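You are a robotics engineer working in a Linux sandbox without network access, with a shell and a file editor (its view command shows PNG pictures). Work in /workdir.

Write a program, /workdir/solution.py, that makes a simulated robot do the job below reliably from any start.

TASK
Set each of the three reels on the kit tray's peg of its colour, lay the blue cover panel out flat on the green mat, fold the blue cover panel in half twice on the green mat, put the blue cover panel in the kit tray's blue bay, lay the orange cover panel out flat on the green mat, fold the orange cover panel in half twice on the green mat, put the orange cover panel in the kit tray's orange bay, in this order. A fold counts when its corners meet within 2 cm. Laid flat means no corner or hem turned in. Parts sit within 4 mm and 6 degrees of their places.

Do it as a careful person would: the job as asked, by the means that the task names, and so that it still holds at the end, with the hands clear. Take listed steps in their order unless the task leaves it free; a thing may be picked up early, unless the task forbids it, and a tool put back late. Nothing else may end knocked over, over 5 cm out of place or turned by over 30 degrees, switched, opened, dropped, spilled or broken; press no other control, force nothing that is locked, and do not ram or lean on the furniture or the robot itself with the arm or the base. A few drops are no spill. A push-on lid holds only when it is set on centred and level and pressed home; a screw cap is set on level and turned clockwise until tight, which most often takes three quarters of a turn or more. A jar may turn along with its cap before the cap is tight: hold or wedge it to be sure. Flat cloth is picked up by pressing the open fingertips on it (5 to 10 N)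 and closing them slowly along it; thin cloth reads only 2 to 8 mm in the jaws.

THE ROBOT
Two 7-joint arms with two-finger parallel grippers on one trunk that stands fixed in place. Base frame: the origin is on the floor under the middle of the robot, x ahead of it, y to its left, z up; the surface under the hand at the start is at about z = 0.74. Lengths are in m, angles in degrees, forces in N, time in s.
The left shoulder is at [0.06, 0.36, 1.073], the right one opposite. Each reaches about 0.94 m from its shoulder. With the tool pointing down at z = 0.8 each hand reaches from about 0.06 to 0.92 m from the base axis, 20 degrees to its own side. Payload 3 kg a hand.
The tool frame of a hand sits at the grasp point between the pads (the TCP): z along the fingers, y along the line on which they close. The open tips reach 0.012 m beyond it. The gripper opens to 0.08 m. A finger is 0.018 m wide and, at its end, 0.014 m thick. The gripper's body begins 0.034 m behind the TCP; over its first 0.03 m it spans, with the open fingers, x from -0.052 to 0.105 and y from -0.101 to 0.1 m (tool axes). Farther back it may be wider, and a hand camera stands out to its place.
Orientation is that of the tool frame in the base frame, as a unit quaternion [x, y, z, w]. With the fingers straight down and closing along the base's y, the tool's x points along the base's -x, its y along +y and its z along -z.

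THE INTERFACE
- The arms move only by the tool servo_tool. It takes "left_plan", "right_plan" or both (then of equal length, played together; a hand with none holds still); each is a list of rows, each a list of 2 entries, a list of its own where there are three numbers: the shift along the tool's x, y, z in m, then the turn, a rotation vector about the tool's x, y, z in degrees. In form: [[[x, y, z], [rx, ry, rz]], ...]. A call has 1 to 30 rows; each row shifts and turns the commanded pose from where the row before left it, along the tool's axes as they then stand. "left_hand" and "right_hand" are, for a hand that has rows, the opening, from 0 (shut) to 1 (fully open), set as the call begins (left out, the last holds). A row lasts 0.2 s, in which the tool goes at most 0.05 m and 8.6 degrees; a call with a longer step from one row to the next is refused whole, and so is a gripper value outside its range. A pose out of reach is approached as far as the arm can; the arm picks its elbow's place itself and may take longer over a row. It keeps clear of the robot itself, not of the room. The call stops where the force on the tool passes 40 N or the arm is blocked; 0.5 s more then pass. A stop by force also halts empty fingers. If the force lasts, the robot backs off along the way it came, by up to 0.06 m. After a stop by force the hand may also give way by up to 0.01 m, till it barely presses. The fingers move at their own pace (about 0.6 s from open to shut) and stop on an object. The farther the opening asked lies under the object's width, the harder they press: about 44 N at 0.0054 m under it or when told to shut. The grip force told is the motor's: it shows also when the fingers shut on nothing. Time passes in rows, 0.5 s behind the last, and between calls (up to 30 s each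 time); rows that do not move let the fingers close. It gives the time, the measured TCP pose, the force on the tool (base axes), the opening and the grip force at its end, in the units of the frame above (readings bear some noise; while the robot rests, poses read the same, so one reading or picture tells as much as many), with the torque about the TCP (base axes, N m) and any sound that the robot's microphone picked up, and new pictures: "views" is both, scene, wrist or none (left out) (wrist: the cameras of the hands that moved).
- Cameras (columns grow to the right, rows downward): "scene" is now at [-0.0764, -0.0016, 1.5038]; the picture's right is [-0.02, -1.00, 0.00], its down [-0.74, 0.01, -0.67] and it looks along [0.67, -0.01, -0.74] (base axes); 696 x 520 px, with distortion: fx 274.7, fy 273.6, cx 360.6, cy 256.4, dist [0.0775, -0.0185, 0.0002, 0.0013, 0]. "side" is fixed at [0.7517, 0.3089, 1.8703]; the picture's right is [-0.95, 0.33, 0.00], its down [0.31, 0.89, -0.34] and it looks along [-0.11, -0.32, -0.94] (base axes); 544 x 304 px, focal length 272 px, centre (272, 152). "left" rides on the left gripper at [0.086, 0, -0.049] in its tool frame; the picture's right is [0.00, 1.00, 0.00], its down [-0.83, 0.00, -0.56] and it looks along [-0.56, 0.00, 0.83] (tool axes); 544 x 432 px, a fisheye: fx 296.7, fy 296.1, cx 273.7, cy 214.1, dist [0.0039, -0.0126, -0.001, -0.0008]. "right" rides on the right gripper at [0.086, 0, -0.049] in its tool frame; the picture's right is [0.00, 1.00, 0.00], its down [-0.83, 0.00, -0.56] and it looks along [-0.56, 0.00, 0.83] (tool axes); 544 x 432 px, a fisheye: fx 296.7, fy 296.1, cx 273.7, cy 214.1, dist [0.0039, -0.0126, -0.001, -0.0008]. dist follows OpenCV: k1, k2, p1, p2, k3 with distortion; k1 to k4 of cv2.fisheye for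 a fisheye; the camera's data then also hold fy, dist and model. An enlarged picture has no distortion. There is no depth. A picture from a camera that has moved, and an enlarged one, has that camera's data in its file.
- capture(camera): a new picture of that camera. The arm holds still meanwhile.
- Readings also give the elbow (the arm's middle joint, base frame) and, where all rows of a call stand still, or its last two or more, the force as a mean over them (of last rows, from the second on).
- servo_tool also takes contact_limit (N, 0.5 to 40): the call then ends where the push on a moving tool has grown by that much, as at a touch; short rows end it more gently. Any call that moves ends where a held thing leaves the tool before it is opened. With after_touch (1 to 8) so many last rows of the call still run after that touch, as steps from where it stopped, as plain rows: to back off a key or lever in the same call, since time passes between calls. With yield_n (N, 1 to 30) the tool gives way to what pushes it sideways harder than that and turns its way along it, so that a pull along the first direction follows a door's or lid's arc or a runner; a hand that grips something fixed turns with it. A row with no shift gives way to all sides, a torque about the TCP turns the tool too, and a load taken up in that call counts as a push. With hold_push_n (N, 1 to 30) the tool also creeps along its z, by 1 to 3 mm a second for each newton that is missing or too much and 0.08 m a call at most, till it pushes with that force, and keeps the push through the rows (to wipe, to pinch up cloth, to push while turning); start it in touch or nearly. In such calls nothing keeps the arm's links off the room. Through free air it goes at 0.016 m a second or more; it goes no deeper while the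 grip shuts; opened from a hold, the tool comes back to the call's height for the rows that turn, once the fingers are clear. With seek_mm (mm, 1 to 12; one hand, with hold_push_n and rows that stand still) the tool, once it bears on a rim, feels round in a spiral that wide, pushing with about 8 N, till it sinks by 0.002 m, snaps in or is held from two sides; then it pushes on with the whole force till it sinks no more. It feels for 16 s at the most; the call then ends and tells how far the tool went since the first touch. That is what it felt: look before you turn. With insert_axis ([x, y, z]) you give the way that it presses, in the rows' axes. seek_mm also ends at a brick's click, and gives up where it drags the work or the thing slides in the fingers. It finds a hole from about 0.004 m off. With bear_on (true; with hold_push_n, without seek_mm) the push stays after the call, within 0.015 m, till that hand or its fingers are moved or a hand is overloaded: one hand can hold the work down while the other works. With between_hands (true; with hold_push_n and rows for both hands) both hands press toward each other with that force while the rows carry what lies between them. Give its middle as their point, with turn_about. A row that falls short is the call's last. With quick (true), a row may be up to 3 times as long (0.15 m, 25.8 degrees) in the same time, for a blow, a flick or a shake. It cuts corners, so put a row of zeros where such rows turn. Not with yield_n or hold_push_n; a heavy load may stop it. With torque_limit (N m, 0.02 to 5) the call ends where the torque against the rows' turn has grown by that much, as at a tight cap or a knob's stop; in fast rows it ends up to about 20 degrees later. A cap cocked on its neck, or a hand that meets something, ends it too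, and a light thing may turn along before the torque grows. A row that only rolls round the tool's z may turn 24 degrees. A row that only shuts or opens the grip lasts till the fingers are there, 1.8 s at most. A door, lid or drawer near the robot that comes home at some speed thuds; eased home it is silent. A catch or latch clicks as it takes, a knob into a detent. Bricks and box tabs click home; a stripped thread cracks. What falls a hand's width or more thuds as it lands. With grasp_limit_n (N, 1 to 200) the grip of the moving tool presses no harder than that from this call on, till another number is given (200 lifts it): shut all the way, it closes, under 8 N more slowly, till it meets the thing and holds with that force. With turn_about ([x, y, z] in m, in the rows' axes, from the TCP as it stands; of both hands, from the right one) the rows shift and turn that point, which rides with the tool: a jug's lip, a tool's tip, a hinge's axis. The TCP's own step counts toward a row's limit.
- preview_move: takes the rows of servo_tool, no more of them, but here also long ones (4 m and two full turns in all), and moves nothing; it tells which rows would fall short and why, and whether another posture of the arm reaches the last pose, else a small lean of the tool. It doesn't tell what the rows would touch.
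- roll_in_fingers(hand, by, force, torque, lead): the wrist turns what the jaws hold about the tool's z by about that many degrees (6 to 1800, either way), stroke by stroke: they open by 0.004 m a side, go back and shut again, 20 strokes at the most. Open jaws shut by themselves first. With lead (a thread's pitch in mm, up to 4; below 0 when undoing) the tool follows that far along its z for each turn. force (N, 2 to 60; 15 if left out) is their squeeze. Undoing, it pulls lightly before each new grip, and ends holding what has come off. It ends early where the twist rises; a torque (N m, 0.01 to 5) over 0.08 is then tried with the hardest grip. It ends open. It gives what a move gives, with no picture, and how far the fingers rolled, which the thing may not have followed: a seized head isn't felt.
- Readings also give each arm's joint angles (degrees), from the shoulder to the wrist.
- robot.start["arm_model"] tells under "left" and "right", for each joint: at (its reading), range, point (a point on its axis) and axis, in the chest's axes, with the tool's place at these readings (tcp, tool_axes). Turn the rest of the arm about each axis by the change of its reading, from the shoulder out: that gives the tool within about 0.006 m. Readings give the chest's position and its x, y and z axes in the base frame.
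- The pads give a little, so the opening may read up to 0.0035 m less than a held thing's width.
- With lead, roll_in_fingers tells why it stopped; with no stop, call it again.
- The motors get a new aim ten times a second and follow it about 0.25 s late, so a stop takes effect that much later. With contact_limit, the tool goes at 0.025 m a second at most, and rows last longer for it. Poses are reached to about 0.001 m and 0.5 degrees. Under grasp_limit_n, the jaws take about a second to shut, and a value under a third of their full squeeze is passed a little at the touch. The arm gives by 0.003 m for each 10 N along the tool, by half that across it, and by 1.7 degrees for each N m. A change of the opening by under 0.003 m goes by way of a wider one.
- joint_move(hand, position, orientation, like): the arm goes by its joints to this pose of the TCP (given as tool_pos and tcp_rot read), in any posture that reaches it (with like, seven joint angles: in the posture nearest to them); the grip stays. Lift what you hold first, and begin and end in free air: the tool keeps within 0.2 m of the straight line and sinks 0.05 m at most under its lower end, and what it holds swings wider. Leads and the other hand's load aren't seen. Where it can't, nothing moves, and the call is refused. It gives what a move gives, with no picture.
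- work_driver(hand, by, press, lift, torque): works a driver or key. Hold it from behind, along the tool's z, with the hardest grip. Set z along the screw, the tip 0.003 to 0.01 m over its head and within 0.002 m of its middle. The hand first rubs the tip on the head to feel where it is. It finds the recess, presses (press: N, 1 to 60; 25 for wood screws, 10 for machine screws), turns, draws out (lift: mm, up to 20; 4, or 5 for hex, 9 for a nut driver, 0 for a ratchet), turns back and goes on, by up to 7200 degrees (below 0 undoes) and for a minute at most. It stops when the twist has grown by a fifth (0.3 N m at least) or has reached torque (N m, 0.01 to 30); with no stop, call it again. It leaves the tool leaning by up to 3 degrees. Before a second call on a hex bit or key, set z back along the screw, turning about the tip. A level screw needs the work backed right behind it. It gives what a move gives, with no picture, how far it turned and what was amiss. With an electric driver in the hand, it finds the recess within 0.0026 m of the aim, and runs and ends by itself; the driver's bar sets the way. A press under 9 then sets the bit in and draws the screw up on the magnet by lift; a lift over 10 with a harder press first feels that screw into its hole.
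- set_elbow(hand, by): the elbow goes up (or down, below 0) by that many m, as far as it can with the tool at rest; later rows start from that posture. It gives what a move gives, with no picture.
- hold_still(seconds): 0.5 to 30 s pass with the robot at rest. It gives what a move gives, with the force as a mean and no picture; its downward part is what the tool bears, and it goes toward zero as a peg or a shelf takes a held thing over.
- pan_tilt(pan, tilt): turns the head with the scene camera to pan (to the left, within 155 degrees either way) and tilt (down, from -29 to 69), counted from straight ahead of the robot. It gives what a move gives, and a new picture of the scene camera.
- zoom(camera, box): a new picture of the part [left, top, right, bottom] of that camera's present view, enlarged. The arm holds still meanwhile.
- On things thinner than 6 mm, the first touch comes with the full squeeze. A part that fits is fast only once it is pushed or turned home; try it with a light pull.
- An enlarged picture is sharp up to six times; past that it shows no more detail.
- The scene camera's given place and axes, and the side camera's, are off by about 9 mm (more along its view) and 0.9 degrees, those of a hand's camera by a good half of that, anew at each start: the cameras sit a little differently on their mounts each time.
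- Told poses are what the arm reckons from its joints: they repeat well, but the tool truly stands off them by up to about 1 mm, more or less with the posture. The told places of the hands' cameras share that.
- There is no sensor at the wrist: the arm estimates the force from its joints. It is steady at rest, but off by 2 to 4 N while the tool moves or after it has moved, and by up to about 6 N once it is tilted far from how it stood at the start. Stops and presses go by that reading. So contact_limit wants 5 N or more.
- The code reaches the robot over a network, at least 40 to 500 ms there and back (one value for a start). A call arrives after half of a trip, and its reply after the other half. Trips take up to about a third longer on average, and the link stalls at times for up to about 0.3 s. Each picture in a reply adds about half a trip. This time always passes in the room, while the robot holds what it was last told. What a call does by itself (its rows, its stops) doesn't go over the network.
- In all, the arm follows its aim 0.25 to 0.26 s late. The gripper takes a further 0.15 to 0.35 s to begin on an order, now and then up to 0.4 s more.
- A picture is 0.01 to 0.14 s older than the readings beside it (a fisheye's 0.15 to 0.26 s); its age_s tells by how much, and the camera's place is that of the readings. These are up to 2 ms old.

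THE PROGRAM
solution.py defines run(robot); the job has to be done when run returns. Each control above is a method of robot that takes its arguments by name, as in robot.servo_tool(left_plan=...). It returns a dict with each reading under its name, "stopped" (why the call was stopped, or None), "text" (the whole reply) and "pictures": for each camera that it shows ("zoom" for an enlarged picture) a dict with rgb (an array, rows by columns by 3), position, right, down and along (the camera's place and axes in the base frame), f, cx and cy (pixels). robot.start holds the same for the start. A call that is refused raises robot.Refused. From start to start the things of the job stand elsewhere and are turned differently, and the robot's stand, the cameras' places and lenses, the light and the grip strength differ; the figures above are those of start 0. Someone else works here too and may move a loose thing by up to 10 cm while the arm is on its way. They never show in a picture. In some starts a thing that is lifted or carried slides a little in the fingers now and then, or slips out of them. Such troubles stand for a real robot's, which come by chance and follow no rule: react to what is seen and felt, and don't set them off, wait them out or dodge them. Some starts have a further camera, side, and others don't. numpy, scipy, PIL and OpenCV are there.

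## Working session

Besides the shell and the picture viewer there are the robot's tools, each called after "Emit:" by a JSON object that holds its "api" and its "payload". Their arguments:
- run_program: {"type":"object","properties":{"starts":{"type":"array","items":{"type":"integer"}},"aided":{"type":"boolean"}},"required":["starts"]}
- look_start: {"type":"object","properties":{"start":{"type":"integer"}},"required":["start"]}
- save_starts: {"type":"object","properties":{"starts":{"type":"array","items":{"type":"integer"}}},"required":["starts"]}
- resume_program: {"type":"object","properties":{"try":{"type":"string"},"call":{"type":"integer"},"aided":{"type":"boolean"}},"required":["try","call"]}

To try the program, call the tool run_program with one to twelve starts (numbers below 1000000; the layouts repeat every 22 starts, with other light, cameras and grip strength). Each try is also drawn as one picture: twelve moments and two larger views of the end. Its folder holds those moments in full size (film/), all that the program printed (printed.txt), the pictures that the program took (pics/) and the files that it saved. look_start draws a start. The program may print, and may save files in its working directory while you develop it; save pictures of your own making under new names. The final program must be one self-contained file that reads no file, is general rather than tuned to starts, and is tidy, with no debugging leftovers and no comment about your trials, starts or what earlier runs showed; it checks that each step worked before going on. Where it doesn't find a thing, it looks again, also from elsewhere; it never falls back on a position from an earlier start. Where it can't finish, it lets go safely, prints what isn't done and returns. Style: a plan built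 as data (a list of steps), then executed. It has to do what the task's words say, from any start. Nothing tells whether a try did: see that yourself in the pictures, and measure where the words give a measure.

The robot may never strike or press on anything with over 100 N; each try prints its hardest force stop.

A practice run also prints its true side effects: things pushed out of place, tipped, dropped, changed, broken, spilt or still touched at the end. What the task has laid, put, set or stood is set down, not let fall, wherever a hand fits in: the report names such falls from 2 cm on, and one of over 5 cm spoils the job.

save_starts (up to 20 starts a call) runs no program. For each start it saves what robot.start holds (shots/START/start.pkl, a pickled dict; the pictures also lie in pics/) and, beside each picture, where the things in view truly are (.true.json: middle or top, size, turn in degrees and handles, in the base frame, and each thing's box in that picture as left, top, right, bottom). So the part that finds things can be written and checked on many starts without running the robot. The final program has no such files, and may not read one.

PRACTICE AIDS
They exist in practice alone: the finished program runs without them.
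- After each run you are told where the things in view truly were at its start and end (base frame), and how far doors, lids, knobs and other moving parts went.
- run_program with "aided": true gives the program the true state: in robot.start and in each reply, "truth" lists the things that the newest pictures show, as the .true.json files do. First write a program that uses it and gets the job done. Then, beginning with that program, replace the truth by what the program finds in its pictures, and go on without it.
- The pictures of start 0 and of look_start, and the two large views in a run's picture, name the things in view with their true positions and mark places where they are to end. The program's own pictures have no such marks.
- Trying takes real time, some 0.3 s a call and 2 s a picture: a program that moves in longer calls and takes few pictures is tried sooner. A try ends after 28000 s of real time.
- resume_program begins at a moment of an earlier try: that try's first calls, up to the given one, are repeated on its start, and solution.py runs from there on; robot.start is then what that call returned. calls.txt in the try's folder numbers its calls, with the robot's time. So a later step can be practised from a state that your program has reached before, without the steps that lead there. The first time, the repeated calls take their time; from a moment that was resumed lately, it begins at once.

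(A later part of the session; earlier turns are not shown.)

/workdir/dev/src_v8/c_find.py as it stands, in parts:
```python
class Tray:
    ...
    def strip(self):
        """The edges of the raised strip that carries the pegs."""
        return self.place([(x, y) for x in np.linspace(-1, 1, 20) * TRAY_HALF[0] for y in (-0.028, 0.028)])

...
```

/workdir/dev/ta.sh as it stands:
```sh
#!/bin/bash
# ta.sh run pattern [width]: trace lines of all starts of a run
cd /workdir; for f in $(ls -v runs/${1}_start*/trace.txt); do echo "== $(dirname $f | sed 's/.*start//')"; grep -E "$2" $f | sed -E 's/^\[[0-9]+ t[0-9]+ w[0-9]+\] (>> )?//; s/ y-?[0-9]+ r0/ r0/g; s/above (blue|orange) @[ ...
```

Emit:
{"api": "run_program", "payload": {"starts": [4,5,7,8,11,12,13,14,16,17,18,20], "aided": true}}

```text
start 4: the program ran to its end; ended at 295 s after 169 calls; force stops 0; side effects: none; picture: runs/080_start4/film.png
truly, at the start (base frame, m): kit tray middle [0.611, -0.382, 0.775], turned 113.0 degrees; orange thread reel middle [0.543, -0.133, 0.767], turned -99.0 degrees; blue thread reel middle [0.846, 0.064, 0.765], turned -121.0 degrees; elastic reel middle [0.831, -0.036, 0.757], turned 49.0 degrees; blue cover panel middle [0.405, 0.334, 0.739], its own corners [[0.269, 0.498, 0.696], [0.283, 0.159, 0.721], [0.555, 0.174, 0.742], [0.525, 0.514, 0.742]], 99% lying open; green mat top [0.49, 0.015, 0.742], turned -90.0 degrees; kit tray's blue bay top [0.717, -0.337, 0.744], turned 113.0 degrees; orange cover panel middle [0.693, 0.365, 0.741], its own corners [[0.784, 0.154, 0.74], [0.878, 0.482, 0.74], [0.609, 0.567, 0.741], [0.516, 0.24, 0.741]], 100% lying open; kit tray's orange bay top [0.504, -0.427, 0.744], turned 113.0 degrees
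truly, at the end (base frame, m): kit tray middle [0.589, -0.342, 0.775], turned -82.0 degrees; orange thread reel middle [0.6, -0.418, 0.791], turned 64.0 degrees; blue thread reel middle [0.578, -0.264, 0.791], turned -29.0 degrees; elastic reel middle [0.589, -0.341, 0.783], turned -146.0 degrees; blue cover panel middle [0.435, -0.03, 0.753], its own corners [[0.514, -0.148, 0.742], [0.515, -0.144, 0.742], [0.408, -0.101, 0.743], [0.399, -0.076, 0.742]], 33% lying open; green mat top [0.49, 0.015, 0.742], turned -90.0 degrees; kit tray's blue bay top [0.475, -0.358, 0.744], turned -82.0 degrees; orange cover panel middle [0.795, 0.383, 0.74], its own corners [[0.906, 0.182, 0.74], [0.967, 0.519, 0.74], [0.69, 0.575, 0.741], [0.631, 0.24, 0.74]], 100% lying open; kit tray's orange bay top [0.704, -0.326, 0.744], turned -82.0 degrees
set reel 3 of 3 on its peg: a move was stopped in row 18 (right hand): the held thing left the tool; the commanded pose is now the measured one
fold the blue panel in half again: a move was stopped in row 5 (right hand): the arm was blocked; the commanded pose is now the measured one

start 5: the program ran to its end; ended at 331 s after 190 calls; force stops 1, the hardest at 40 N; side effects: sk blue on the floor; picture: runs/080_start5/film.png
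truly, at the start (base frame, m): kit tray middle [0.591, -0.384, 0.775], turned 96.0 degrees; orange thread reel middle [0.84, -0.034, 0.765], turned -39.0 degrees; blue thread reel middle [0.811, -0.141, 0.765], turned -64.0 degrees; elastic reel middle [0.573, -0.107, 0.759], turned 40.0 degrees; blue cover panel middle [0.472, 0.314, 0.74], its own corners [[0.322, 0.482, 0.723], [0.337, 0.142, 0.737], [0.618, 0.15, 0.744], [0.598, 0.491, 0.741]], 100% lying open; green mat top [0.54, -0.035, 0.742], turned -90.0 degrees; kit tray's blue bay top [0.706, -0.372, 0.744], turned 96.0 degrees; orange cover panel middle [0.741, 0.312, 0.741], its own corners [[0.843, 0.107, 0.74], [0.92, 0.439, 0.74], [0.647, 0.51, 0.741], [0.57, 0.178, 0.741]], 100% lying open; kit tray's orange bay top [0.476, -0.396, 0.744], turned 96.0 degrees
truly, at the end (base frame, m): kit tray middle [0.542, -0.371, 0.775], turned -90.0 degrees; orange thread reel middle [0.543, -0.448, 0.791], turned 135.0 degrees; blue thread reel middle [0.541, -0.293, 0.791], turned 112.0 degrees; elastic reel middle [0.542, -0.37, 0.783], turned -151.0 degrees; blue cover panel middle [0.339, -0.015, 0.006], its own corners [[0.24, -0.005, 0.001], [0.243, -0.029, 0.001], [0.243, -0.029, 0.0], [0.241, -0.017, 0.003]], 27% lying open; green mat top [0.54, -0.035, 0.742], turned -90.0 degrees; kit tray's blue bay top [0.426, -0.372, 0.744], turned -90.0 degrees; orange cover panel middle [0.841, 0.333, 0.74], its own corners [[0.957, 0.136, 0.74], [1.008, 0.474, 0.74], [0.73, 0.521, 0.741], [0.681, 0.187, 0.74]], 100% lying open; kit tray's orange bay top [0.657, -0.37, 0.744], turned -90.0 degrees
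put the blue panel in its bay: a move was stopped in row 8 (right hand): the arm was blocked (forearm on something outside); the commanded pose is now the measured one

start 7: the program ran to its end; ended at 325 s after 158 calls; force stops 0; side effects: none; picture: runs/080_start7/film.png
truly, at the start (base frame, m): kit tray middle [0.491, -0.407, 0.775], turned 106.0 degrees; orange thread reel middle [0.509, -0.159, 0.767], turned 70.0 degrees; blue thread reel middle [0.547, -0.031, 0.767], turned -47.0 degrees; elastic reel middle [0.657, -0.113, 0.757], turned 174.0 degrees; blue cover panel middle [0.362, 0.304, 0.74], its own corners [[0.224, 0.468, 0.702], [0.232, 0.128, 0.732], [0.512, 0.144, 0.743], [0.482, 0.484, 0.741]], 100% lying open; green mat top [0.44, -0.035, 0.742], turned -90.0 degrees; kit tray's blue bay top [0.602, -0.376, 0.744], turned 106.0 degrees; orange cover panel middle [0.615, 0.27, 0.741], its own corners [[0.791, 0.124, 0.74], [0.726, 0.459, 0.74], [0.448, 0.412, 0.742], [0.513, 0.078, 0.742]], 100% lying open; kit tray's orange bay top [0.38, -0.438, 0.744], turned 106.0 degrees
truly, at the end (base frame, m): kit tray middle [0.503, -0.404, 0.775], turned -81.0 degrees; orange thread reel middle [0.515, -0.48, 0.791], turned -110.0 degrees; blue thread reel middle [0.491, -0.326, 0.791], turned 123.0 degrees; elastic reel middle [0.503, -0.403, 0.783], turned -20.0 degrees; blue cover panel middle [0.291, 0.0, 0.74], its own corners [[0.235, -0.027, 0.658], [0.224, -0.024, 0.661], [0.23, -0.03, 0.726], [0.234, -0.026, 0.731]], 28% lying open; green mat top [0.44, -0.035, 0.742], turned -90.0 degrees; kit tray's blue bay top [0.389, -0.421, 0.744], turned -81.0 degrees; orange cover panel middle [0.727, 0.276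, 0.74], its own corners [[0.859, 0.088, 0.74], [0.884, 0.429, 0.74], [0.603, 0.457, 0.742], [0.578, 0.117, 0.742]], 100% lying open; kit tray's orange bay top [0.617, -0.386, 0.744], turned -81.0 degrees
fold the blue panel in half again: a move was stopped in row 1 (right hand): the arm was blocked (forearm on something outside); the commanded pose is now the measured one

start 8: the program ran to its end; ended at 406 s after 214 calls; force stops 2, the hardest at 57 N; side effects: none; picture: runs/080_start8/film.png
truly, at the start (base frame, m): kit tray middle [0.598, -0.368, 0.775], turned -91.0 degrees; orange thread reel middle [0.756, -0.038, 0.765], turned -32.0 degrees; blue thread reel middle [0.804, -0.129, 0.765], turned -44.0 degrees; elastic reel middle [0.602, -0.143, 0.759], turned -58.0 degrees; blue cover panel middle [0.476, 0.296, 0.741], its own corners [[0.338, 0.479, 0.739], [0.328, 0.138, 0.728], [0.606, 0.119, 0.742], [0.619, 0.46, 0.741]], 100% lying open; green mat top [0.54, -0.035, 0.742], turned -90.0 degrees; kit tray's blue bay top [0.483, -0.366, 0.744], turned -91.0 degrees; orange cover panel middle [0.737, 0.227, 0.741], its own corners [[0.856, 0.031, 0.74], [0.904, 0.368, 0.74], [0.627, 0.416, 0.741], [0.578, 0.079, 0.742]], 100% lying open; kit tray's orange bay top [0.714, -0.369, 0.744], turned -91.0 degrees
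truly, at the end (base frame, m): kit tray middle [0.537, -0.358, 0.775], turned -91.0 degrees; orange thread reel middle [0.536, -0.435, 0.791], turned -28.0 degrees; blue thread reel middle [0.538, -0.279, 0.791], turned -42.0 degrees; elastic reel middle [0.536, -0.357, 0.783], turned -64.0 degrees; blue cover panel middle [0.359, -0.019, 0.729], its own corners [[0.331, -0.077, 0.672], [0.319, -0.075, 0.679], [0.354, -0.084, 0.66], [0.335, -0.077, 0.659]], 18% lying open; green mat top [0.54, -0.035, 0.742], turned -90.0 degrees; kit tray's blue bay top [0.421, -0.357, 0.744], turned -91.0 degrees; orange cover panel middle [0.834, 0.262, 0.74], its own corners [[0.949, 0.064, 0.74], [1.003, 0.401, 0.74], [0.726, 0.453, 0.741], [0.673, 0.117, 0.742]], 100% lying open; kit tray's orange bay top [0.652, -0.359, 0.744], turned -91.0 degrees
set reel 3 of 3 on its peg: the jaws missed the blue reel
put the blue panel in its bay: a move was stopped in row 6 (right hand): the arm was blocked (forearm on something outside); the commanded pose is now the measured one

start 11: the program crashed; ended at 283 s after 166 calls; force stops 0; side effects: none; picture: runs/080_start11/film.png
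truly, at the start (base frame, m): kit tray middle [0.582, -0.393, 0.775], turned -100.0 degrees; orange thread reel middle [0.435, -0.108, 0.767], turned -1.0 degrees; blue thread reel middle [0.738, -0.027, 0.765], turned -67.0 degrees; elastic reel middle [0.585, -0.076, 0.759], turned -107.0 degrees; blue cover panel middle [0.424, 0.368, 0.74], its own corners [[0.282, 0.547, 0.737], [0.279, 0.206, 0.731], [0.558, 0.194, 0.743], [0.562, 0.535, 0.741]], 100% lying open; green mat top [0.49, 0.015, 0.742], turned -90.0 degrees; kit tray's blue bay top [0.468, -0.373, 0.744], turned -100.0 degrees; orange cover panel middle [0.666, 0.338, 0.741], its own corners [[0.862, 0.22, 0.741], [0.748, 0.541, 0.74], [0.48, 0.454, 0.742], [0.595, 0.133, 0.742]], 100% lying open; kit tray's orange bay top [0.696, -0.413, 0.744], turned -100.0 degrees
truly, at the end (base frame, m): kit tray middle [0.582, -0.393, 0.775], turned -100.0 degrees; orange thread reel middle [0.569, -0.471, 0.791], turned 0.0 degrees; blue thread reel middle [0.594, -0.317, 0.791], turned -73.0 degrees; elastic reel middle [0.581, -0.393, 0.783], turned -111.0 degrees; blue cover panel middle [0.455, -0.024, 0.758], its own corners [[0.476, -0.131, 0.755], [0.487, -0.127, 0.765], [0.392, -0.109, 0.747], [0.385, -0.096, 0.749]], 25% lying open; green mat top [0.49, 0.015, 0.742], turned -90.0 degrees; kit tray's blue bay top [0.468, -0.373, 0.744], turned -100.0 degrees; orange cover panel middle [0.776, 0.325, 0.74], its own corners [[0.909, 0.139, 0.741], [0.931, 0.479, 0.74], [0.651, 0.505, 0.741], [0.629, 0.164, 0.742]], 100% lying open; kit tray's orange bay top [0.696, -0.413, 0.744], turned -100.0 degrees
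set reel 2 of 3 on its peg: the jaws missed the black reel
fold the blue panel in half: the fingers did not get hold of the cloth
fold the blue panel in half again: a move was stopped in row 4 (right hand): the arm was blocked (forearm on something outside); the commanded pose is now the measured one
Traceback (most recent call last):
  File "solution.py", line 1501, in run
    bench.arms.park(); bench.eyes.head(*bench.table)
    ~~~~~~~~~~~~~~~^^
  File "solution.py", line 261, in park
    self.travel({hand: goals[hand] for hand in hands if length(self.at(hand)[:3] - goals[hand][:3]) > 0.05})
    ~~~~~~~~~~~^^^^^^^^^^^^^^^^^^^^^^^^^^^^^^^^^^^^^^^^^^^^^^^^^^^^^^^^^^^^^^^^^^^^^^^^^^^^^^^^^^^^^^^^^^^^^
  File "solution.py", line 256, in travel
    self.go(hand, q)
    ~~~~~~~^^^^^^^^^
  File "solution.py", line 201, in go
    self.move({hand: way}, **options)
    ~~~~~~~~~^^^^^^^^^^^^^^^^^^^^^^^^
  File "solution.py", line 1398, in _move2
    try: _move(self,goals,**k)
         ~~~~~^^^^^^^^^^^^^^^^
  File "solution.py", line 195, in move
    raise Trouble('a move was ' + stopped)
<run_path>.Trouble: a move was stopped in row 2 (right hand): the arm was blocked (forearm on something outside); the commanded pose is now the measured one

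start 12: the program ran to its end; ended at 302 s after 166 calls; force stops 0; side effects: none; picture: runs/080_start12/film.png
truly, at the start (base frame, m): kit tray middle [0.639, -0.469, 0.775], turned -97.0 degrees; orange thread reel middle [0.749, -0.094, 0.765], turned 39.0 degrees; blue thread reel middle [0.598, -0.12, 0.767], turned 58.0 degrees; elastic reel middle [0.492, -0.195, 0.759], turned -102.0 degrees; blue cover panel middle [0.434, 0.261, 0.741], its own corners [[0.291, 0.44, 0.74], [0.288, 0.098, 0.738], [0.569, 0.088, 0.743], [0.572, 0.429, 0.74]], 100% lying open; green mat top [0.49, -0.085, 0.742], turned -90.0 degrees; kit tray's blue bay top [0.524, -0.455, 0.744], turned -97.0 degrees; orange cover panel middle [0.663, 0.282, 0.741], its own corners [[0.784, 0.087, 0.74], [0.828, 0.425, 0.74], [0.55, 0.47, 0.741], [0.506, 0.132, 0.741]], 100% lying open; kit tray's orange bay top [0.753, -0.483, 0.744], turned -97.0 degrees
truly, at the end (base frame, m): kit tray middle [0.639, -0.469, 0.775], turned -97.0 degrees; orange thread reel middle [0.629, -0.546, 0.791], turned 41.0 degrees; blue thread reel middle [0.648, -0.391, 0.791], turned 57.0 degrees; elastic reel middle [0.638, -0.469, 0.783], turned -100.0 degrees; blue cover panel middle [0.564, -0.284, 0.763], its own corners [[0.61, -0.346, 0.794], [0.62, -0.337, 0.798], [0.51, -0.295, 0.798], [0.499, -0.306, 0.791]], 24% lying open; green mat top [0.49, -0.085, 0.742], turned -90.0 degrees; kit tray's blue bay top [0.524, -0.455, 0.744], turned -97.0 degrees; orange cover panel middle [0.778, 0.298, 0.74], its own corners [[0.913, 0.113, 0.74], [0.933, 0.454, 0.74], [0.652, 0.477, 0.741], [0.632, 0.137, 0.74]], 100% lying open; kit tray's orange bay top [0.753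, -0.483, 0.744], turned -97.0 degrees
truly, parts that move: top grey cabinet drawer slides from 0 (shut) to 315 (open) mm: 0 at the start, 0 to 0 on the way, 0 at the end
put the blue panel in its bay: a move was stopped in row 16 (right hand): the arm was blocked (forearm on something outside); the commanded pose is now the measured one

start 13: the program ran to its end; ended at 246 s after 138 calls; force stops 0; side effects: none; picture: runs/080_start13/film.png
truly, at the start (base frame, m): kit tray middle [0.541, -0.359, 0.775], turned -80.0 degrees; orange thread reel middle [0.708, 0.066, 0.765], turned 81.0 degrees; blue thread reel middle [0.58, -0.104, 0.767], turned 163.0 degrees; elastic reel middle [0.497, -0.058, 0.759], turned 34.0 degrees; blue cover panel middle [0.406, 0.372, 0.739], its own corners [[0.278, 0.549, 0.709], [0.282, 0.209, 0.705], [0.541, 0.199, 0.744], [0.542, 0.541, 0.741]], 100% lying open; green mat top [0.49, 0.015, 0.742], turned -90.0 degrees; kit tray's blue bay top [0.428, -0.379, 0.744], turned -80.0 degrees; orange cover panel middle [0.696, 0.285, 0.741], its own corners [[0.87, 0.136, 0.74], [0.81, 0.472, 0.74], [0.531, 0.43, 0.743], [0.592, 0.096, 0.742]], 100% lying open; kit tray's orange bay top [0.655, -0.339, 0.744], turned -80.0 degrees
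truly, at the end (base frame, m): kit tray middle [0.541, -0.359, 0.775], turned -80.0 degrees; orange thread reel middle [0.554, -0.436, 0.791], turned 86.0 degrees; blue thread reel middle [0.527, -0.282, 0.791], turned 162.0 degrees; elastic reel middle [0.541, -0.359, 0.783], turned 145.0 degrees; blue cover panel middle [0.457, -0.038, 0.761], its own corners [[0.51, -0.151, 0.743], [0.5, -0.137, 0.742], [0.439, -0.112, 0.742], [0.43, -0.1, 0.742]], 27% lying open; green mat top [0.49, 0.015, 0.742], turned -90.0 degrees; kit tray's blue bay top [0.428, -0.379, 0.744], turned -80.0 degrees; orange cover panel middle [0.768, 0.319, 0.74], its own corners [[0.908, 0.136, 0.74], [0.919, 0.477, 0.74], [0.638, 0.495, 0.741], [0.628, 0.155, 0.742]], 100% lying open; kit tray's orange bay top [0.655, -0.339, 0.744], turned -80.0 degrees
fold the blue panel in half again: a move was stopped in row 4 (right hand): the arm was blocked (forearm on something outside); the commanded pose is now the measured one

start 14: the program ran to its end; ended at 405 s after 188 calls; force stops 1, the hardest at 43 N; side effects: none; picture: runs/080_start14/film.png
truly, at the start (base frame, m): kit tray middle [0.602, -0.393, 0.775], turned 93.0 degrees; orange thread reel middle [0.777, -0.067, 0.765], turned -29.0 degrees; blue thread reel middle [0.713, -0.091, 0.765], turned 73.0 degrees; elastic reel middle [0.508, -0.112, 0.759], turned -9.0 degrees; blue cover panel middle [0.42, 0.364, 0.74], its own corners [[0.278, 0.543, 0.733], [0.278, 0.202, 0.725], [0.555, 0.191, 0.744], [0.558, 0.532, 0.742]], 100% lying open; green mat top [0.49, 0.015, 0.742], turned -90.0 degrees; kit tray's blue bay top [0.717, -0.387, 0.744], turned 93.0 degrees; orange cover panel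 middle [0.695, 0.357, 0.741], its own corners [[0.871, 0.211, 0.74], [0.806, 0.545, 0.74], [0.528, 0.499, 0.743], [0.593, 0.166, 0.742]], 100% lying open; kit tray's orange bay top [0.487, -0.398, 0.744], turned 93.0 degrees
truly, at the end (base frame, m): kit tray middle [0.589, -0.32, 0.775], turned -89.0 degrees; orange thread reel middle [0.591, -0.397, 0.791], turned -105.0 degrees; blue thread reel middle [0.588, -0.241, 0.791], turned -67.0 degrees; elastic reel middle [0.589, -0.319, 0.783], turned 171.0 degrees; blue cover panel middle [0.373, 0.01, 0.749], its own corners [[0.275, -0.064, 0.718], [0.27, -0.061, 0.726], [0.399, -0.065, 0.742], [0.391, -0.062, 0.742]], 30% lying open; green mat top [0.49, 0.015, 0.742], turned -90.0 degrees; kit tray's blue bay top [0.474, -0.321, 0.744], turned -89.0 degrees; orange cover panel middle [0.776, 0.324, 0.74], its own corners [[0.909, 0.137, 0.74], [0.933, 0.478, 0.74], [0.652, 0.505, 0.741], [0.629, 0.167, 0.742]], 100% lying open; kit tray's orange bay top [0.705, -0.318, 0.744], turned -89.0 degrees
set reel 3 of 3 on its peg: a move was stopped in row 8 (right hand): the held thing left the tool; the commanded pose is now the measured one
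fold the blue panel in half again: a move was stopped in row 4 (right hand): the arm was blocked; the commanded pose is now the measured one

start 16: the program ran to its end; ended at 207 s after 119 calls; force stops 0; side effects: none; picture: runs/080_start16/film.png
truly, at the start (base frame, m): kit tray middle [0.586, -0.357, 0.775], turned -98.0 degrees; orange thread reel middle [0.76, -0.068, 0.765], turned 114.0 degrees; blue thread reel middle [0.618, -0.146, 0.767], turned -35.0 degrees; elastic reel middle [0.561, 0.019, 0.759], turned -138.0 degrees; blue cover panel middle [0.42, 0.382, 0.74], its own corners [[0.272, 0.552, 0.722], [0.284, 0.211, 0.736], [0.565, 0.217, 0.74], [0.548, 0.558, 0.741]], 100% lying open; green mat top [0.49, 0.015, 0.742], turned -90.0 degrees; kit tray's blue bay top [0.472, -0.34, 0.744], turned -98.0 degrees; orange cover panel middle [0.637, 0.272, 0.741], its own corners [[0.771, 0.086, 0.74], [0.792, 0.427, 0.74], [0.511, 0.452, 0.742], [0.491, 0.112, 0.742]], 100% lying open; kit tray's orange bay top [0.7, -0.374, 0.744], turned -98.0 degrees
truly, at the end (base frame, m): kit tray middle [0.586, -0.357, 0.775], turned -98.0 degrees; orange thread reel middle [0.575, -0.433, 0.791], turned 113.0 degrees; blue thread reel middle [0.597, -0.28, 0.791], turned -39.0 degrees; elastic reel middle [0.586, -0.356, 0.783], turned -138.0 degrees; blue cover panel middle [0.477, 0.008, 0.744], its own corners [[0.323, 0.174, 0.742], [0.348, -0.167, 0.742], [0.577, -0.068, 0.75], [0.603, 0.183, 0.744]], 96% lying open; green mat top [0.49, 0.015, 0.742], turned -90.0 degrees; kit tray's blue bay top [0.472, -0.34, 0.744], turned -98.0 degrees; orange cover panel middle [0.778, 0.326, 0.74], its own corners [[0.91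, 0.138, 0.74], [0.935, 0.479, 0.74], [0.654, 0.506, 0.741], [0.63, 0.167, 0.742]], 100% lying open; kit tray's orange bay top [0.7, -0.374, 0.744], turned -98.0 degrees
truly, parts that move: top grey cabinet drawer slides from 0 (shut) to 315 (open) mm: 0 at the start, 0 to 0 on the way, 0 at the end
set reel 1 of 3 on its peg: the jaws missed the blue reel
lay the blue panel out flat on the mat: the blue panel does not lie open
lay the blue panel out flat on the mat: the blue panel does not lie open
lay the blue panel out flat on the mat: the blue panel does not lie open

start 17: the program ran to its end; ended at 258 s after 148 calls; force stops 0; side effects: none; picture: runs/080_start17/film.png
truly, at the start (base frame, m): kit tray middle [0.625, -0.348, 0.775], turned 113.0 degrees; orange thread reel middle [0.471, -0.077, 0.767], turned -53.0 degrees; blue thread reel middle [0.546, 0.022, 0.767], turned -169.0 degrees; elastic reel middle [0.592, -0.112, 0.759], turned -14.0 degrees; blue cover panel middle [0.406, 0.358, 0.739], its own corners [[0.272, 0.517, 0.691], [0.283, 0.178, 0.731], [0.561, 0.203, 0.744], [0.521, 0.542, 0.742]], 99% lying open; green mat top [0.49, 0.015, 0.742], turned -90.0 degrees; kit tray's blue bay top [0.731, -0.304, 0.744], turned 113.0 degrees; orange cover panel middle [0.642, 0.355, 0.741], its own corners [[0.763, 0.161, 0.74], [0.807, 0.499, 0.74], [0.529, 0.543, 0.742], [0.485, 0.205, 0.743]], 100% lying open; kit tray's orange bay top [0.518, -0.393, 0.744], turned 113.0 degrees
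truly, at the end (base frame, m): kit tray middle [0.59, -0.319, 0.775], turned -90.0 degrees; orange thread reel middle [0.59, -0.397, 0.791], turned 107.0 degrees; blue thread reel middle [0.591, -0.241, 0.791], turned -13.0 degrees; elastic reel middle [0.59, -0.319, 0.783], turned 141.0 degrees; blue cover panel middle [0.352, -0.037, 0.74], its own corners [[0.287, -0.114, 0.649], [0.285, -0.1, 0.668], [0.404, -0.124, 0.742], [0.359, -0.085, 0.742]], 29% lying open; green mat top [0.49, 0.015, 0.742], turned -90.0 degrees; kit tray's blue bay top [0.474, -0.319, 0.744], turned -90.0 degrees; orange cover panel middle [0.786, 0.389, 0.74], its own corners [[0.909, 0.195, 0.74], [0.95, 0.534, 0.74], [0.671, 0.576, 0.741], [0.631, 0.238, 0.74]], 100% lying open; kit tray's orange bay top [0.705, -0.32, 0.744], turned -90.0 degrees
fold the blue panel in half again: a move was stopped in row 4 (right hand): the arm was blocked; the commanded pose is now the measured one

start 18: the program ran to its end; ended at 338 s after 182 calls; force stops 0; side effects: sk blue on the floor; picture: runs/080_start18/film.png
truly, at the start (base frame, m): kit tray middle [0.573, -0.461, 0.775], turned 93.0 degrees; orange thread reel middle [0.721, -0.237, 0.765], turned -95.0 degrees; blue thread reel middle [0.789, -0.08, 0.765], turned 156.0 degrees; elastic reel middle [0.707, -0.064, 0.757], turned -94.0 degrees; blue cover panel middle [0.401, 0.231, 0.738], its own corners [[0.272, 0.398, 0.693], [0.281, 0.058, 0.713], [0.547, 0.068, 0.742], [0.524, 0.409, 0.741]], 98% lying open; green mat top [0.49, -0.085, 0.742], turned -90.0 degrees; kit tray's blue bay top [0.688, -0.454, 0.744], turned 93.0 degrees; orange cover panel middle [0.664, 0.266, 0.741], its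 own corners [[0.789, 0.074, 0.74], [0.827, 0.413, 0.74], [0.548, 0.452, 0.741], [0.51, 0.113, 0.743]], 100% lying open; kit tray's orange bay top [0.458, -0.467, 0.744], turned 93.0 degrees
truly, at the end (base frame, m): kit tray middle [0.571, -0.466, 0.775], turned -106.0 degrees; orange thread reel middle [0.549, -0.54, 0.791], turned 60.0 degrees; blue thread reel middle [0.592, -0.39, 0.791], turned -39.0 degrees; elastic reel middle [0.571, -0.465, 0.783], turned 166.0 degrees; blue cover panel middle [0.234, -0.093, 0.033], its own corners [[0.16, -0.018, 0.115], [0.135, -0.083, 0.046], [0.295, -0.104, 0.0], [0.314, -0.092, 0.0]], 38% lying open; green mat top [0.49, -0.085, 0.742], turned -90.0 degrees; kit tray's blue bay top [0.459, -0.435, 0.744], turned -106.0 degrees; orange cover panel middle [0.776, 0.295, 0.74], its own corners [[0.904, 0.104, 0.74], [0.937, 0.444, 0.74], [0.657, 0.479, 0.741], [0.624, 0.139, 0.74]], 100% lying open; kit tray's orange bay top [0.682, -0.497, 0.744], turned -106.0 degrees
set reel 3 of 3 on its peg: the jaws missed the blue reel
put the blue panel in its bay: a move was stopped in row 13 (right hand): the arm was blocked; the commanded pose is now the measured one

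start 20: the program ran to its end; ended at 342 s after 191 calls; force stops 0; side effects: none; picture: runs/080_start20/film.png
truly, at the start (base frame, m): kit tray middle [0.696, -0.395, 0.775], turned 117.0 degrees; orange thread reel middle [0.836, -0.127, 0.765], turned 139.0 degrees; blue thread reel middle [0.882, 0.098, 0.765], turned 132.0 degrees; elastic reel middle [0.647, -0.013, 0.759], turned -49.0 degrees; blue cover panel middle [0.505, 0.322, 0.739], its own corners [[0.377, 0.501, 0.711], [0.387, 0.162, 0.699], [0.638, 0.148, 0.742], [0.643, 0.489, 0.742]], 99% lying open; green mat top [0.59, 0.015, 0.742], turned -90.0 degrees; kit tray's blue bay top [0.799, -0.343, 0.744], turned 117.0 degrees; orange cover panel middle [0.8, 0.329, 0.741], its own corners [[0.999, 0.216, 0.74], [0.878, 0.534, 0.74], [0.612, 0.441, 0.742], [0.733, 0.122, 0.742]], 100% lying open; kit tray's orange bay top [0.593, -0.447, 0.744], turned 117.0 degrees
truly, at the end (base frame, m): kit tray middle [0.6, -0.368, 0.775], turned -77.0 degrees; orange thread reel middle [0.616, -0.444, 0.791], turned -49.0 degrees; blue thread reel middle [0.583, -0.292, 0.791], turned -68.0 degrees; elastic reel middle [0.599, -0.368, 0.783], turned 116.0 degrees; blue cover panel middle [0.443, -0.001, 0.745], its own corners [[0.36, -0.02, 0.667], [0.453, -0.061, 0.762], [0.375, -0.033, 0.724], [0.379, -0.026, 0.732]], 28% lying open; green mat top [0.59, 0.015, 0.742], turned -90.0 degrees; kit tray's blue bay top [0.487, -0.393, 0.744], turned -77.0 degrees; orange cover panel middle [0.875, 0.325, 0.741], its own corners [[1.011, 0.142, 0.74], [1.028, 0.481, 0.74], [0.747, 0.502, 0.741], [0.73, 0.163, 0.742]], 100% lying open; kit tray's orange bay top [0.712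, -0.343, 0.744], turned -77.0 degrees
set reel 3 of 3 on its peg: the jaws missed the blue reel
fold the blue panel in half again: a move was stopped in row 22 (right hand): the arm was blocked (forearm on something outside); the commanded pose is now the measured one
```

```bash
cd /workdir && dev/ta.sh 080 '>> (VAR|shut|hang|flat|landed|fold2|clamped|w |carried|laid|stowed|cannot)|MOVE.*short|STOP (lay|land|put|take_hem|stow|fold)|(fold|stow|lay).*TROUBLE' 170
```

```text
== 4
VARIANT -48
shut l:-184,73,22 r0.37 F3 w2.0 r:-184,-63,22 r0.40 F3 w2.0 | 2,-82,33 3,-78,32 266,-83,1 259,-80,0
STOP lay row 5 (right hand): the arm was blocked; the commanded pose is now th 
== 5
VARIANT -48
shut l:-184,125,21 r0.40 F1 w1.9 r:-183,-12,22 r0.43 F1 w1.9 | -1,-19,41 2,-24,38 252,-42,1 248,-37,0
hang -7,13,309 -6,6,304 -20,-9,28 -20,-1,31 top309 open0.07
flat 243,13,81 244,7,77 3,-11,-5 6,-4,-2 top81 open0.48
landed M54 19,12,42 23,6,40 2,-12,-3 5,-5,0 top42 open0.27
fold2 M26 -7,9,8 -3,4,6 2,-12,-4 5,-6,-1 top33 open0.27 seen 3,-10 -48 152,187
clamped M18 26,17,38 26,10,39 28,0,31 28,2,33 top39 open0.26
w r:-184,6,21 r0.44 F2 w2.5 27
STOP put row 8 (right hand): the arm was blocked (forearm on something outside 
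== 7
VARIANT -48
shut l:-184,127,22 r0.33 F1 w2.0 r:-183,-9,22 r0.37 F3 w2.2 | 4,-29,27 4,-24,42 252,-43,1 244,-38,0
hang -12,-0,292 -3,3,306 -7,-11,29 -9,-5,36 top306 open0.07
flat 241,0,66 251,4,79 7,-8,-7 13,-5,-2 top79 open0.48
STOP lay row 1 (right hand): the arm was blocked (forearm on something outside l:65,-64,62 r0.64 F1 w2.0 r:-38,-151,61 r0.38 F1 w2.0
== 8
VARIANT 0
shut l:-183,122,22 r0.40 F2 w2.0 r:-184,-14,22 r0.43 F-0 w2.0 | -1,-27,41 2,-27,36 262,-33,1 254,-30,0
hang -6,6,307 -8,6,300 -18,-2,20 -18,2,26 top307 open0.05
flat 244,6,81 243,6,74 -0,-11,-7 6,-7,0 top81 open0.48
landed M54 18,6,42 21,6,36 -2,-11,-5 3,-8,1 top42 open0.28
fold2 M18 -8,3,-12 -2,4,-4 -0,-12,-9 3,-8,-2 top21 open0.28 seen 2,-9 -1 141,186
shut l:-184,96,22 r0.42 F1 w3.2 r:-184,-41,22 r0.41 F-1 w3.4 | 4,-45,26 -0,-42,40 7,-60,16 3,-38,27
clamped M31 20,14,26 16,17,40 23,-1,16 19,21,27 top42 open0.22
w l:-184,96,22 r0.42 F1 w3.2 r:-184,-41,22 r0.41 F-1 w3.4 22,24
STOP put row 6 (right hand): the arm was blocked (forearm on something outside 
== 11
VARIANT 0
shut l:-184,89,22 r0.35 F2 w1.7 r:-184,-47,22 r0.41 F2 w2.0 | 4,-68,27 -4,-60,52 236,-95,1 236,-85,0
STOP lay row 4 (right hand): the arm was blocked (forearm on something outside 
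== 12
VARIANT -48
shut l:-184,181,21 r0.36 F0 w1.9 r:-183,44,22 r0.40 F3 w1.9 | -1,28,41 2,28,38 256,14,1 252,19,0
hang -5,3,308 -6,2,303 -12,-2,24 -11,6,28 top308 open0.06
flat 246,3,82 246,1,77 3,1,-3 1,13,-2 top82 open0.48
landed M48 19,3,42 22,2,38 3,1,0 -2,13,0 top42 open0.26
fold2 M14 -7,-1,-5 -3,-0,1 3,1,-3 -2,12,-3 top31 open0.27 seen -5,-2 -52 156,182
clamped M25 26,9,33 22,-5,44 32,-2,21 31,8,24 top44 open0.25
w r:-184,68,20 r0.42 F3 w2.3 28
STOP put row 16 (right hand): the arm was blocked (forearm on something outsid 
== 13
VARIANT 0
shut l:-184,74,21 r0.36 F-1 w2.2 r:-184,-63,22 r0.40 F3 w2.2 | -2,-79,39 0,-77,36 253,-95,0 251,-88,0
STOP lay row 4 (right hand): the arm was blocked (forearm on something outside 
== 14
VARIANT -48
shut l:-184,75,22 r0.37 F-1 w1.8 r:-184,-62,22 r0.40 F0 w1.8 | -2,-76,41 1,-75,37 252,-86,1 250,-84,0
STOP lay row 4 (right hand): the arm was blocked; the commanded pose is now th 
== 16
VARIANT -48
== 17
VARIANT -48
shut l:-184,73,21 r0.37 F-0 w2.0 r:-185,-64,22 r0.40 F0 w2.0 | -1,-80,36 1,-77,35 262,-84,1 255,-82,0
STOP lay row 4 (right hand): the arm was blocked; the commanded pose is now th 
== 18
VARIANT -48
shut l:-184,174,22 r0.37 F2 w1.9 r:-184,38,22 r0.40 F2 w1.9 | 1,20,34 3,23,33 264,18,1 257,21,0
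hang -8,2,302 -7,4,299 -18,4,20 -19,14,22 top302 open0.06
flat 244,1,75 245,3,72 -4,5,-4 -3,17,1 top75 open0.48
landed M47 20,2,36 23,3,35 -4,5,-3 -5,15,0 top36 open0.28
fold2 M17 -2,-1,-5 3,1,0 -4,5,-4 -6,14,-1 top30 open0.28 seen -2,1 -50 156,183
clamped M25 22,7,34 20,-11,41 25,6,27 24,11,29 top41 open0.25
w r:-185,67,20 r0.42 F2 w2.4 24
STOP put row 13 (right hand): the arm was blocked; the commanded pose is now t 
== 20
VARIANT -48
shut l:-184,76,22 r0.44 F-1 w2.0 r:-184,-61,21 r0.47 F2 w2.2 | -3,-70,37 2,-74,39 253,-94,1 248,-88,0
hang -10,12,307 -5,7,304 -15,-8,28 -16,-1,32 top307 open0.07
STOP lay row 22 (right hand): the arm was blocked (forearm on something outsid l:58,-104,73 r0.74 F-2 w2.0 r:-37,-199,64 r0.52 F-0 w2.1
MOVE a move was stopped in row 22 (right hand): the arm was blocked (forearm on something outside); the commanded pose is now the measured one l:58,-104,73 r0.74 F-2 w2.0
```

```bash
cd /workdir && for s in 4 5 7 8 11 12 13 14 17 18 20; do echo "== $s"; grep -E "above|gather|risen|>> l\[" runs/080_start$s/trace.txt | sed -E 's/^\[[0-9]+ t[0-9]+ w[0-9]+\] (>> )?//' | cut -c1-150 | head -7; grep MOVE runs/080_start$s/trace.txt | grep blocked | head -1 | python3 -c "
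import sys,re
for l in sys.stdin:
    print('   BLOCK',re.findall(r'right_tool_pos: \[[^]]*\]',l),l[l.rindex('[(['):].strip())"; done; grep -n "def joints" -A3 dev/*.py | head; cat dev/num.py | cut -c1-200 | head -30
```

```text
== 4
gather -4,-18 1,14 2,18 -3,-13 top 14
above blue @-63,2 yaw 0.0 size 295,178 area 0.504 | H near -7,-1 far -7,3 ang -0.4 top15
risen l[-47,59,67,155,-129,49,33] r[-27,44,61,149,-124,38,46]
   BLOCK ['right_tool_pos: [0.4334, -0.0479, 1.0425]'] [([-54.5, 62.9, 102.3, 124.3, -44.0, 79.3, -33.3], [0.2841, 0.536, 1.2329]), ([-61.5, 47.7, 104.4, 133.4, -35.0, 60.1, -12.1], [0.235, -0.515, 1.3012])]
== 5
gather -1,-16 1,15 2,17 0,-13 top 14
above blue @-64,52 yaw -0.7 size 293,180 area 0.504 | H near -7,-1 far -7,3 ang -0.8 top15
risen l[-47,60,66,149,-126,46,26] r[-34,53,62,144,-122,40,34]
l[-49,65,102,121,-44,94,-62] r[-67,41,115,149,-39,41,37]
l[5,83,69,58,-57,89,-79] r[-54,48,59,139,-57,24,10]
l[-49,77,65,133,-97,41,-58] r[-3,35,48,140,-95,41,81]
above blue @-113,17 yaw -47.8 size 152,187 area 0.268 | Q MAX 26 -6,10,8 -3,5,6 3,-11,-4 6,-5,-1 top33
   BLOCK ['right_tool_pos: [0.5045, -0.1562, 1.0436]'] [([-61.6, 66.5, 106.9, 126.9, -61.5, 88.5, -48.9], [0.2629, -0.5691, 1.2211])]
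== 7
gather -2,-16 0,15 1,17 -1,-13 top 14
above blue @-62,53 yaw -0.8 size 291,179 area 0.501 | H near -8,-0 far -8,4 ang -0.8 top15
risen l[-47,58,68,160,-129,50,36] r[-31,51,66,154,-123,46,45]
l[-55,70,110,136,-43,92,-52] r[-70,46,127,159,-42,41,51]
l[-7,80,72,86,-59,81,-64] r[-58,38,58,155,-68,13,22]
   BLOCK ['right_tool_pos: [0.4025, -0.1851, 0.8033]'] [([-6.7, 79.9, 72.4, 85.9, -59.3, 81.3, -64.4], [0.382, 0.3181, 1.1038]), ([-60.2, 40.9, 60.1, 154.3, -71.4, 15.9, 24.0], [0.24, -0.5309, 1.2851])]
== 8
gather -1,-15 2,14 2,17 1,-14 top 14
above blue @-63,51 yaw -0.3 size 292,178 area 0.501 | H near -6,-2 far -6,2 ang -0.6 top15
risen l[-47,60,66,149,-126,46,26] r[-34,52,63,144,-122,41,34]
l[-66,64,112,148,-41,68,-9] r[-67,60,113,148,-38,66,-12]
l[-36,72,68,108,-56,60,-33] r[-34,68,66,109,-52,57,-34]
l[-38,56,63,149,-124,43,33] r[-33,50,60,148,-123,37,38]
above blue @-141,28 yaw -1.3 size 141,186 area 0.255 | Q MAX 18 -6,6,-12 -0,7,-4 2,-9,-9 5,-5,-2 top21
   BLOCK ['right_tool_pos: [0.4511, -0.1809, 0.9646]'] [([-35.2, 56.8, 87.6, 124.5, -60.9, 57.5, -7.0], [0.325, 0.4459, 1.2431]), ([-86.7, 41.2, 104.5, 149.4, -40.7, 45.1, -39.7], [0.151, -0.5478, 1.3241])]
== 11
gather -4,-16 -1,14 -2,12 -4,-9 top 27
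above blue @-67,8 yaw -3.3 size 291,181 area 0.501 | H near -4,-1 far -6,7 ang -3.9 top15
risen l[-50,59,67,157,-130,48,31] r[-26,46,62,147,-122,40,45]
   BLOCK ['right_tool_pos: [0.4247, -0.0431, 1.0396]'] [([-63.9, 62.1, 106.7, 134.3, -43.4, 73.2, -19.8], [0.2491, 0.5661, 1.2419]), ([-57.2, 53.3, 103.2, 131.4, -38.4, 66.1, -20.1], [0.2589, -0.5199, 1.2769])]
== 12
gather -2,-19 -2,12 2,14 -3,-13 top 14
above blue @-64,104 yaw -1.4 size 294,180 area 0.506 | H near -7,1 far -7,3 ang -1.2 top15
risen l[-48,59,67,156,-130,49,32] r[-36,58,67,150,-125,50,37]
l[-52,67,106,129,-43,94,-57] r[-64,50,117,153,-48,45,49]
l[-2,81,71,74,-58,84,-71] r[-63,52,64,146,-72,27,21]
l[-51,75,63,141,-104,39,-49] r[-8,41,58,145,-98,51,87]
above blue @-108,70 yaw -52.2 size 156,182 area 0.259 | Q MAX 14 -4,-4,-5 -1,-3,1 5,-2,-3 0,9,-3 top31
   BLOCK ['right_tool_pos: [0.5947, -0.3318, 1.0458]'] [([-73.0, 73.9, 105.7, 116.8, -68.4, 96.6, -83.0], [0.223, -0.6209, 1.1821])]
== 13
gather -3,-18 -1,17 0,18 -2,-12 top 14
above blue @-62,1 yaw -0.6 size 296,181 area 0.512 | H near -7,-1 far -7,3 ang -0.8 top15
risen l[108,32,-47,146,145,13,-166] r[-28,44,61,149,-124,38,46]
   BLOCK ['right_tool_pos: [0.4343, -0.0501, 1.0426]'] [([78.5, -15.8, -46.0, 135.6, 6.7, 57.4, -58.2], [0.1119, 0.4022, 1.3932]), ([-58.6, 51.2, 103.2, 130.7, -36.4, 65.8, -23.0], [0.2508, -0.5179, 1.2861])]
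== 14
gather -2,-13 1,15 1,15 -1,-11 top 14
above blue @-64,3 yaw -0.2 size 293,178 area 0.499 | H near -7,-2 far -6,-0 ang -0.2 top15
risen l[-47,59,67,155,-129,49,33] r[-28,44,61,149,-124,37,46]
   BLOCK ['right_tool_pos: [0.4336, -0.0461, 1.0422]'] [([-55.0, 62.9, 102.2, 124.8, -44.4, 78.6, -32.6], [0.2829, 0.538, 1.2319]), ([-61.1, 48.1, 104.1, 133.2, -35.2, 60.0, -12.4], [0.237, -0.516, 1.299])]
== 17
gather -3,-18 0,13 1,16 -1,-14 top 14
above blue @-62,1 yaw -0.4 size 294,179 area 0.504 | H near -7,-1 far -6,3 ang -0.4 top15
risen l[-46,59,67,155,-128,50,32] r[-28,44,61,149,-124,38,46]
   BLOCK ['right_tool_pos: [0.4338, -0.048, 1.0428]'] [([-54.8, 63.0, 102.3, 124.3, -44.3, 78.9, -32.5], [0.284, 0.537, 1.2318]), ([-63.3, 43.2, 105.1, 133.7, -30.4, 57.9, -15.5], [0.221, -0.5029, 1.318])]
== 18
gather -1,-14 0,15 0,16 1,-14 top 14
above blue @-62,101 yaw -0.6 size 295,180 area 0.507 | H near -6,-2 far -8,3 ang -0.8 top15
risen l[-47,59,67,155,-129,49,33] r[-38,59,67,151,-126,50,36]
l[-52,67,106,129,-44,93,-57] r[-65,49,118,153,-47,45,48]
l[-2,81,71,74,-58,84,-71] r[-63,52,64,146,-72,27,21]
l[-51,75,64,141,-104,40,-49] r[-8,40,58,145,-98,50,87]
above blue @-105,75 yaw -50.5 size 156,183 area 0.265 | Q MAX 17 -0,-6,-5 6,-4,0 -2,-0,-4 -4,10,-1 top30
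   BLOCK ['right_tool_pos: [0.53, -0.2627, 1.0459]'] [([-73.6, 72.8, 109.1, 127.7, -64.8, 93.8, -58.3], [0.2179, -0.6199, 1.1922])]
== 20
gather -2,-16 -1,15 0,13 -1,-11 top 14
above blue @-62,2 yaw -1.1 size 293,179 area 0.502 | H near -6,-1 far -7,4 ang -1.2 top15
risen l[-47,62,65,143,-123,44,19] r[-24,44,52,136,-117,28,33]
l[-45,64,98,112,-46,97,-67] r[-68,32,114,144,-25,38,23]
   BLOCK [] [([21.0, 87.5, 65.7, 25.0, -54.5, 98.0, -92.4], [0.3289, 0.176, 1.053]), ([-42.8, 41.8, 51.9, 133.4, -35.1, 21.1, -6.9], [0.2861, -0.4809, 1.2749])]
dev/num.py:5:def joints(): a=DEV['bench'].arms; return ' '.join(f"{h[0]}{np.round(a.state[h+'_joint angles']).astype(int).tolist()}".replace(' ','') for h in HANDS)
dev/num.py-6-def shot(bench,hands_,tag):
dev/num.py-7-    for hd in hands_: bench.eyes.camera(hd)
dev/num.py-8-    tell(tag,hands(),'|',rel(DEV['colour'],np.array([bench.table[0,0],bench.mat[1]]),0))


START = {0.4726: 0, 0.5902: 1, 0.4973: 2, 0.604: 3, 0.4666: 4, 0.6206: 5, 0.5028: 6, 0.6357: 7, 0.4763: 8, 0.6134: 9, 0.6061: 10, 0.5906: 11, 0.6506: 12, 0.5061: 13, 0.5463: 14, 0.5122: 15, 0.5319: 16
def number(robot): return START.get(robot.start['left_tool_pos'][0],0)
def joints(): a=DEV['bench'].arms; return ' '.join(f"{h[0]}{np.round(a.state[h+'_joint angles']).astype(int).tolist()}".replace(' ','') for h in HANDS)
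def shot(bench,hands_,tag):
    for hd in hands_: bench.eyes.camera(hd)
    tell(tag,hands(),'|',rel(DEV['colour'],np.array([bench.table[0,0],bench.mat[1]]),0))
_shut=shut_on
def shut_on(bench,holds,spot,jaws):
    if len(holds)==2: tell('risen',joints())
    _shut(bench,holds,spot,jaws)
    if len(holds)==2: shot(bench,['right'],'shut')
_pinch=pinch
def pinch(bench,touches,*a):
    before=own(DEV['colour'])[0]; _pinch(bench,touches,*a)
    bench.eyes.camera('left'); C,t=own(DEV['colour'])
    tell('gather',' '.join(mm(d[:2]) for d in C-before),'top',mm(t['top_z']-.742))
after('take_hem',lambda r,b,h,o: tell('overhangs',mm(list(o.values()))))
```

```bash
cd /workdir; grep -h "elbow [lr]" runs/0*/trace.txt | tail -20 | cut -c1-160; grep -l "elbow [lr]" runs/0*/trace.txt | cut -d_ -f1 | uniq; ls runs/080_start12/my_*snap*
```

```text
[89 t129 w242] elbow left -0.05 [0.3239, 0.286, 1.2511]
[99 t154 w303] elbow left 0.20 [0.087, 0.4119, 1.3939]
[103 t160 w310] elbow right 0.20 [0.2738, -0.3672, 1.3191]
[29 t55 w95] elbow right 0.20 [0.0679, -0.4341, 1.3911]
[80 t131 w206] elbow left -0.07 [0.2592, 0.172, 1.251]
[82 t114 w189] elbow left -0.08 [0.285, 0.5191, 1.248]
[88 t124 w205] elbow left 0.20 [0.0797, 0.4049, 1.3958]
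[102 t145 w248] elbow left -0.04 [0.03, 0.0881, 1.2509]
[115 t174 w312] elbow right 0.20 [0.2658, -0.3388, 1.3259]
[91 t132 w220] elbow left -0.06 [0.2931, 0.5029, 1.252]
[97 t142 w236] elbow left 0.20 [0.0659, 0.4, 1.397]
[112 t165 w279] elbow left -0.04 [0.0598, 0.0881, 1.2529]
[71 t98 w181] elbow left -0.10 [0.1869, 0.6041, 1.249]
[77 t107 w196] elbow left 0.20 [0.0551, 0.4369, 1.3902]
[100 t133 w217] elbow left -0.06 [0.2949, 0.496, 1.2539]
[106 t143 w232] elbow left 0.20 [0.0679, 0.4149, 1.3949]
[120 t164 w274] elbow left -0.05 [0.066, 0.0887, 1.2549]
[101 t180 w265] elbow left -0.08 [0.257, 0.5499, 1.2511]
[107 t192 w283] elbow left 0.20 [0.062, 0.441, 1.389]
[121 t219 w335] elbow left -0.08 [0.001, 0.095, 1.254]
runs/063
runs/080_start12/my_137_snap.png
runs/080_start12/my_139_snap.png
runs/080_start12/my_143_snap.png
runs/080_start12/my_159_snap.png
```

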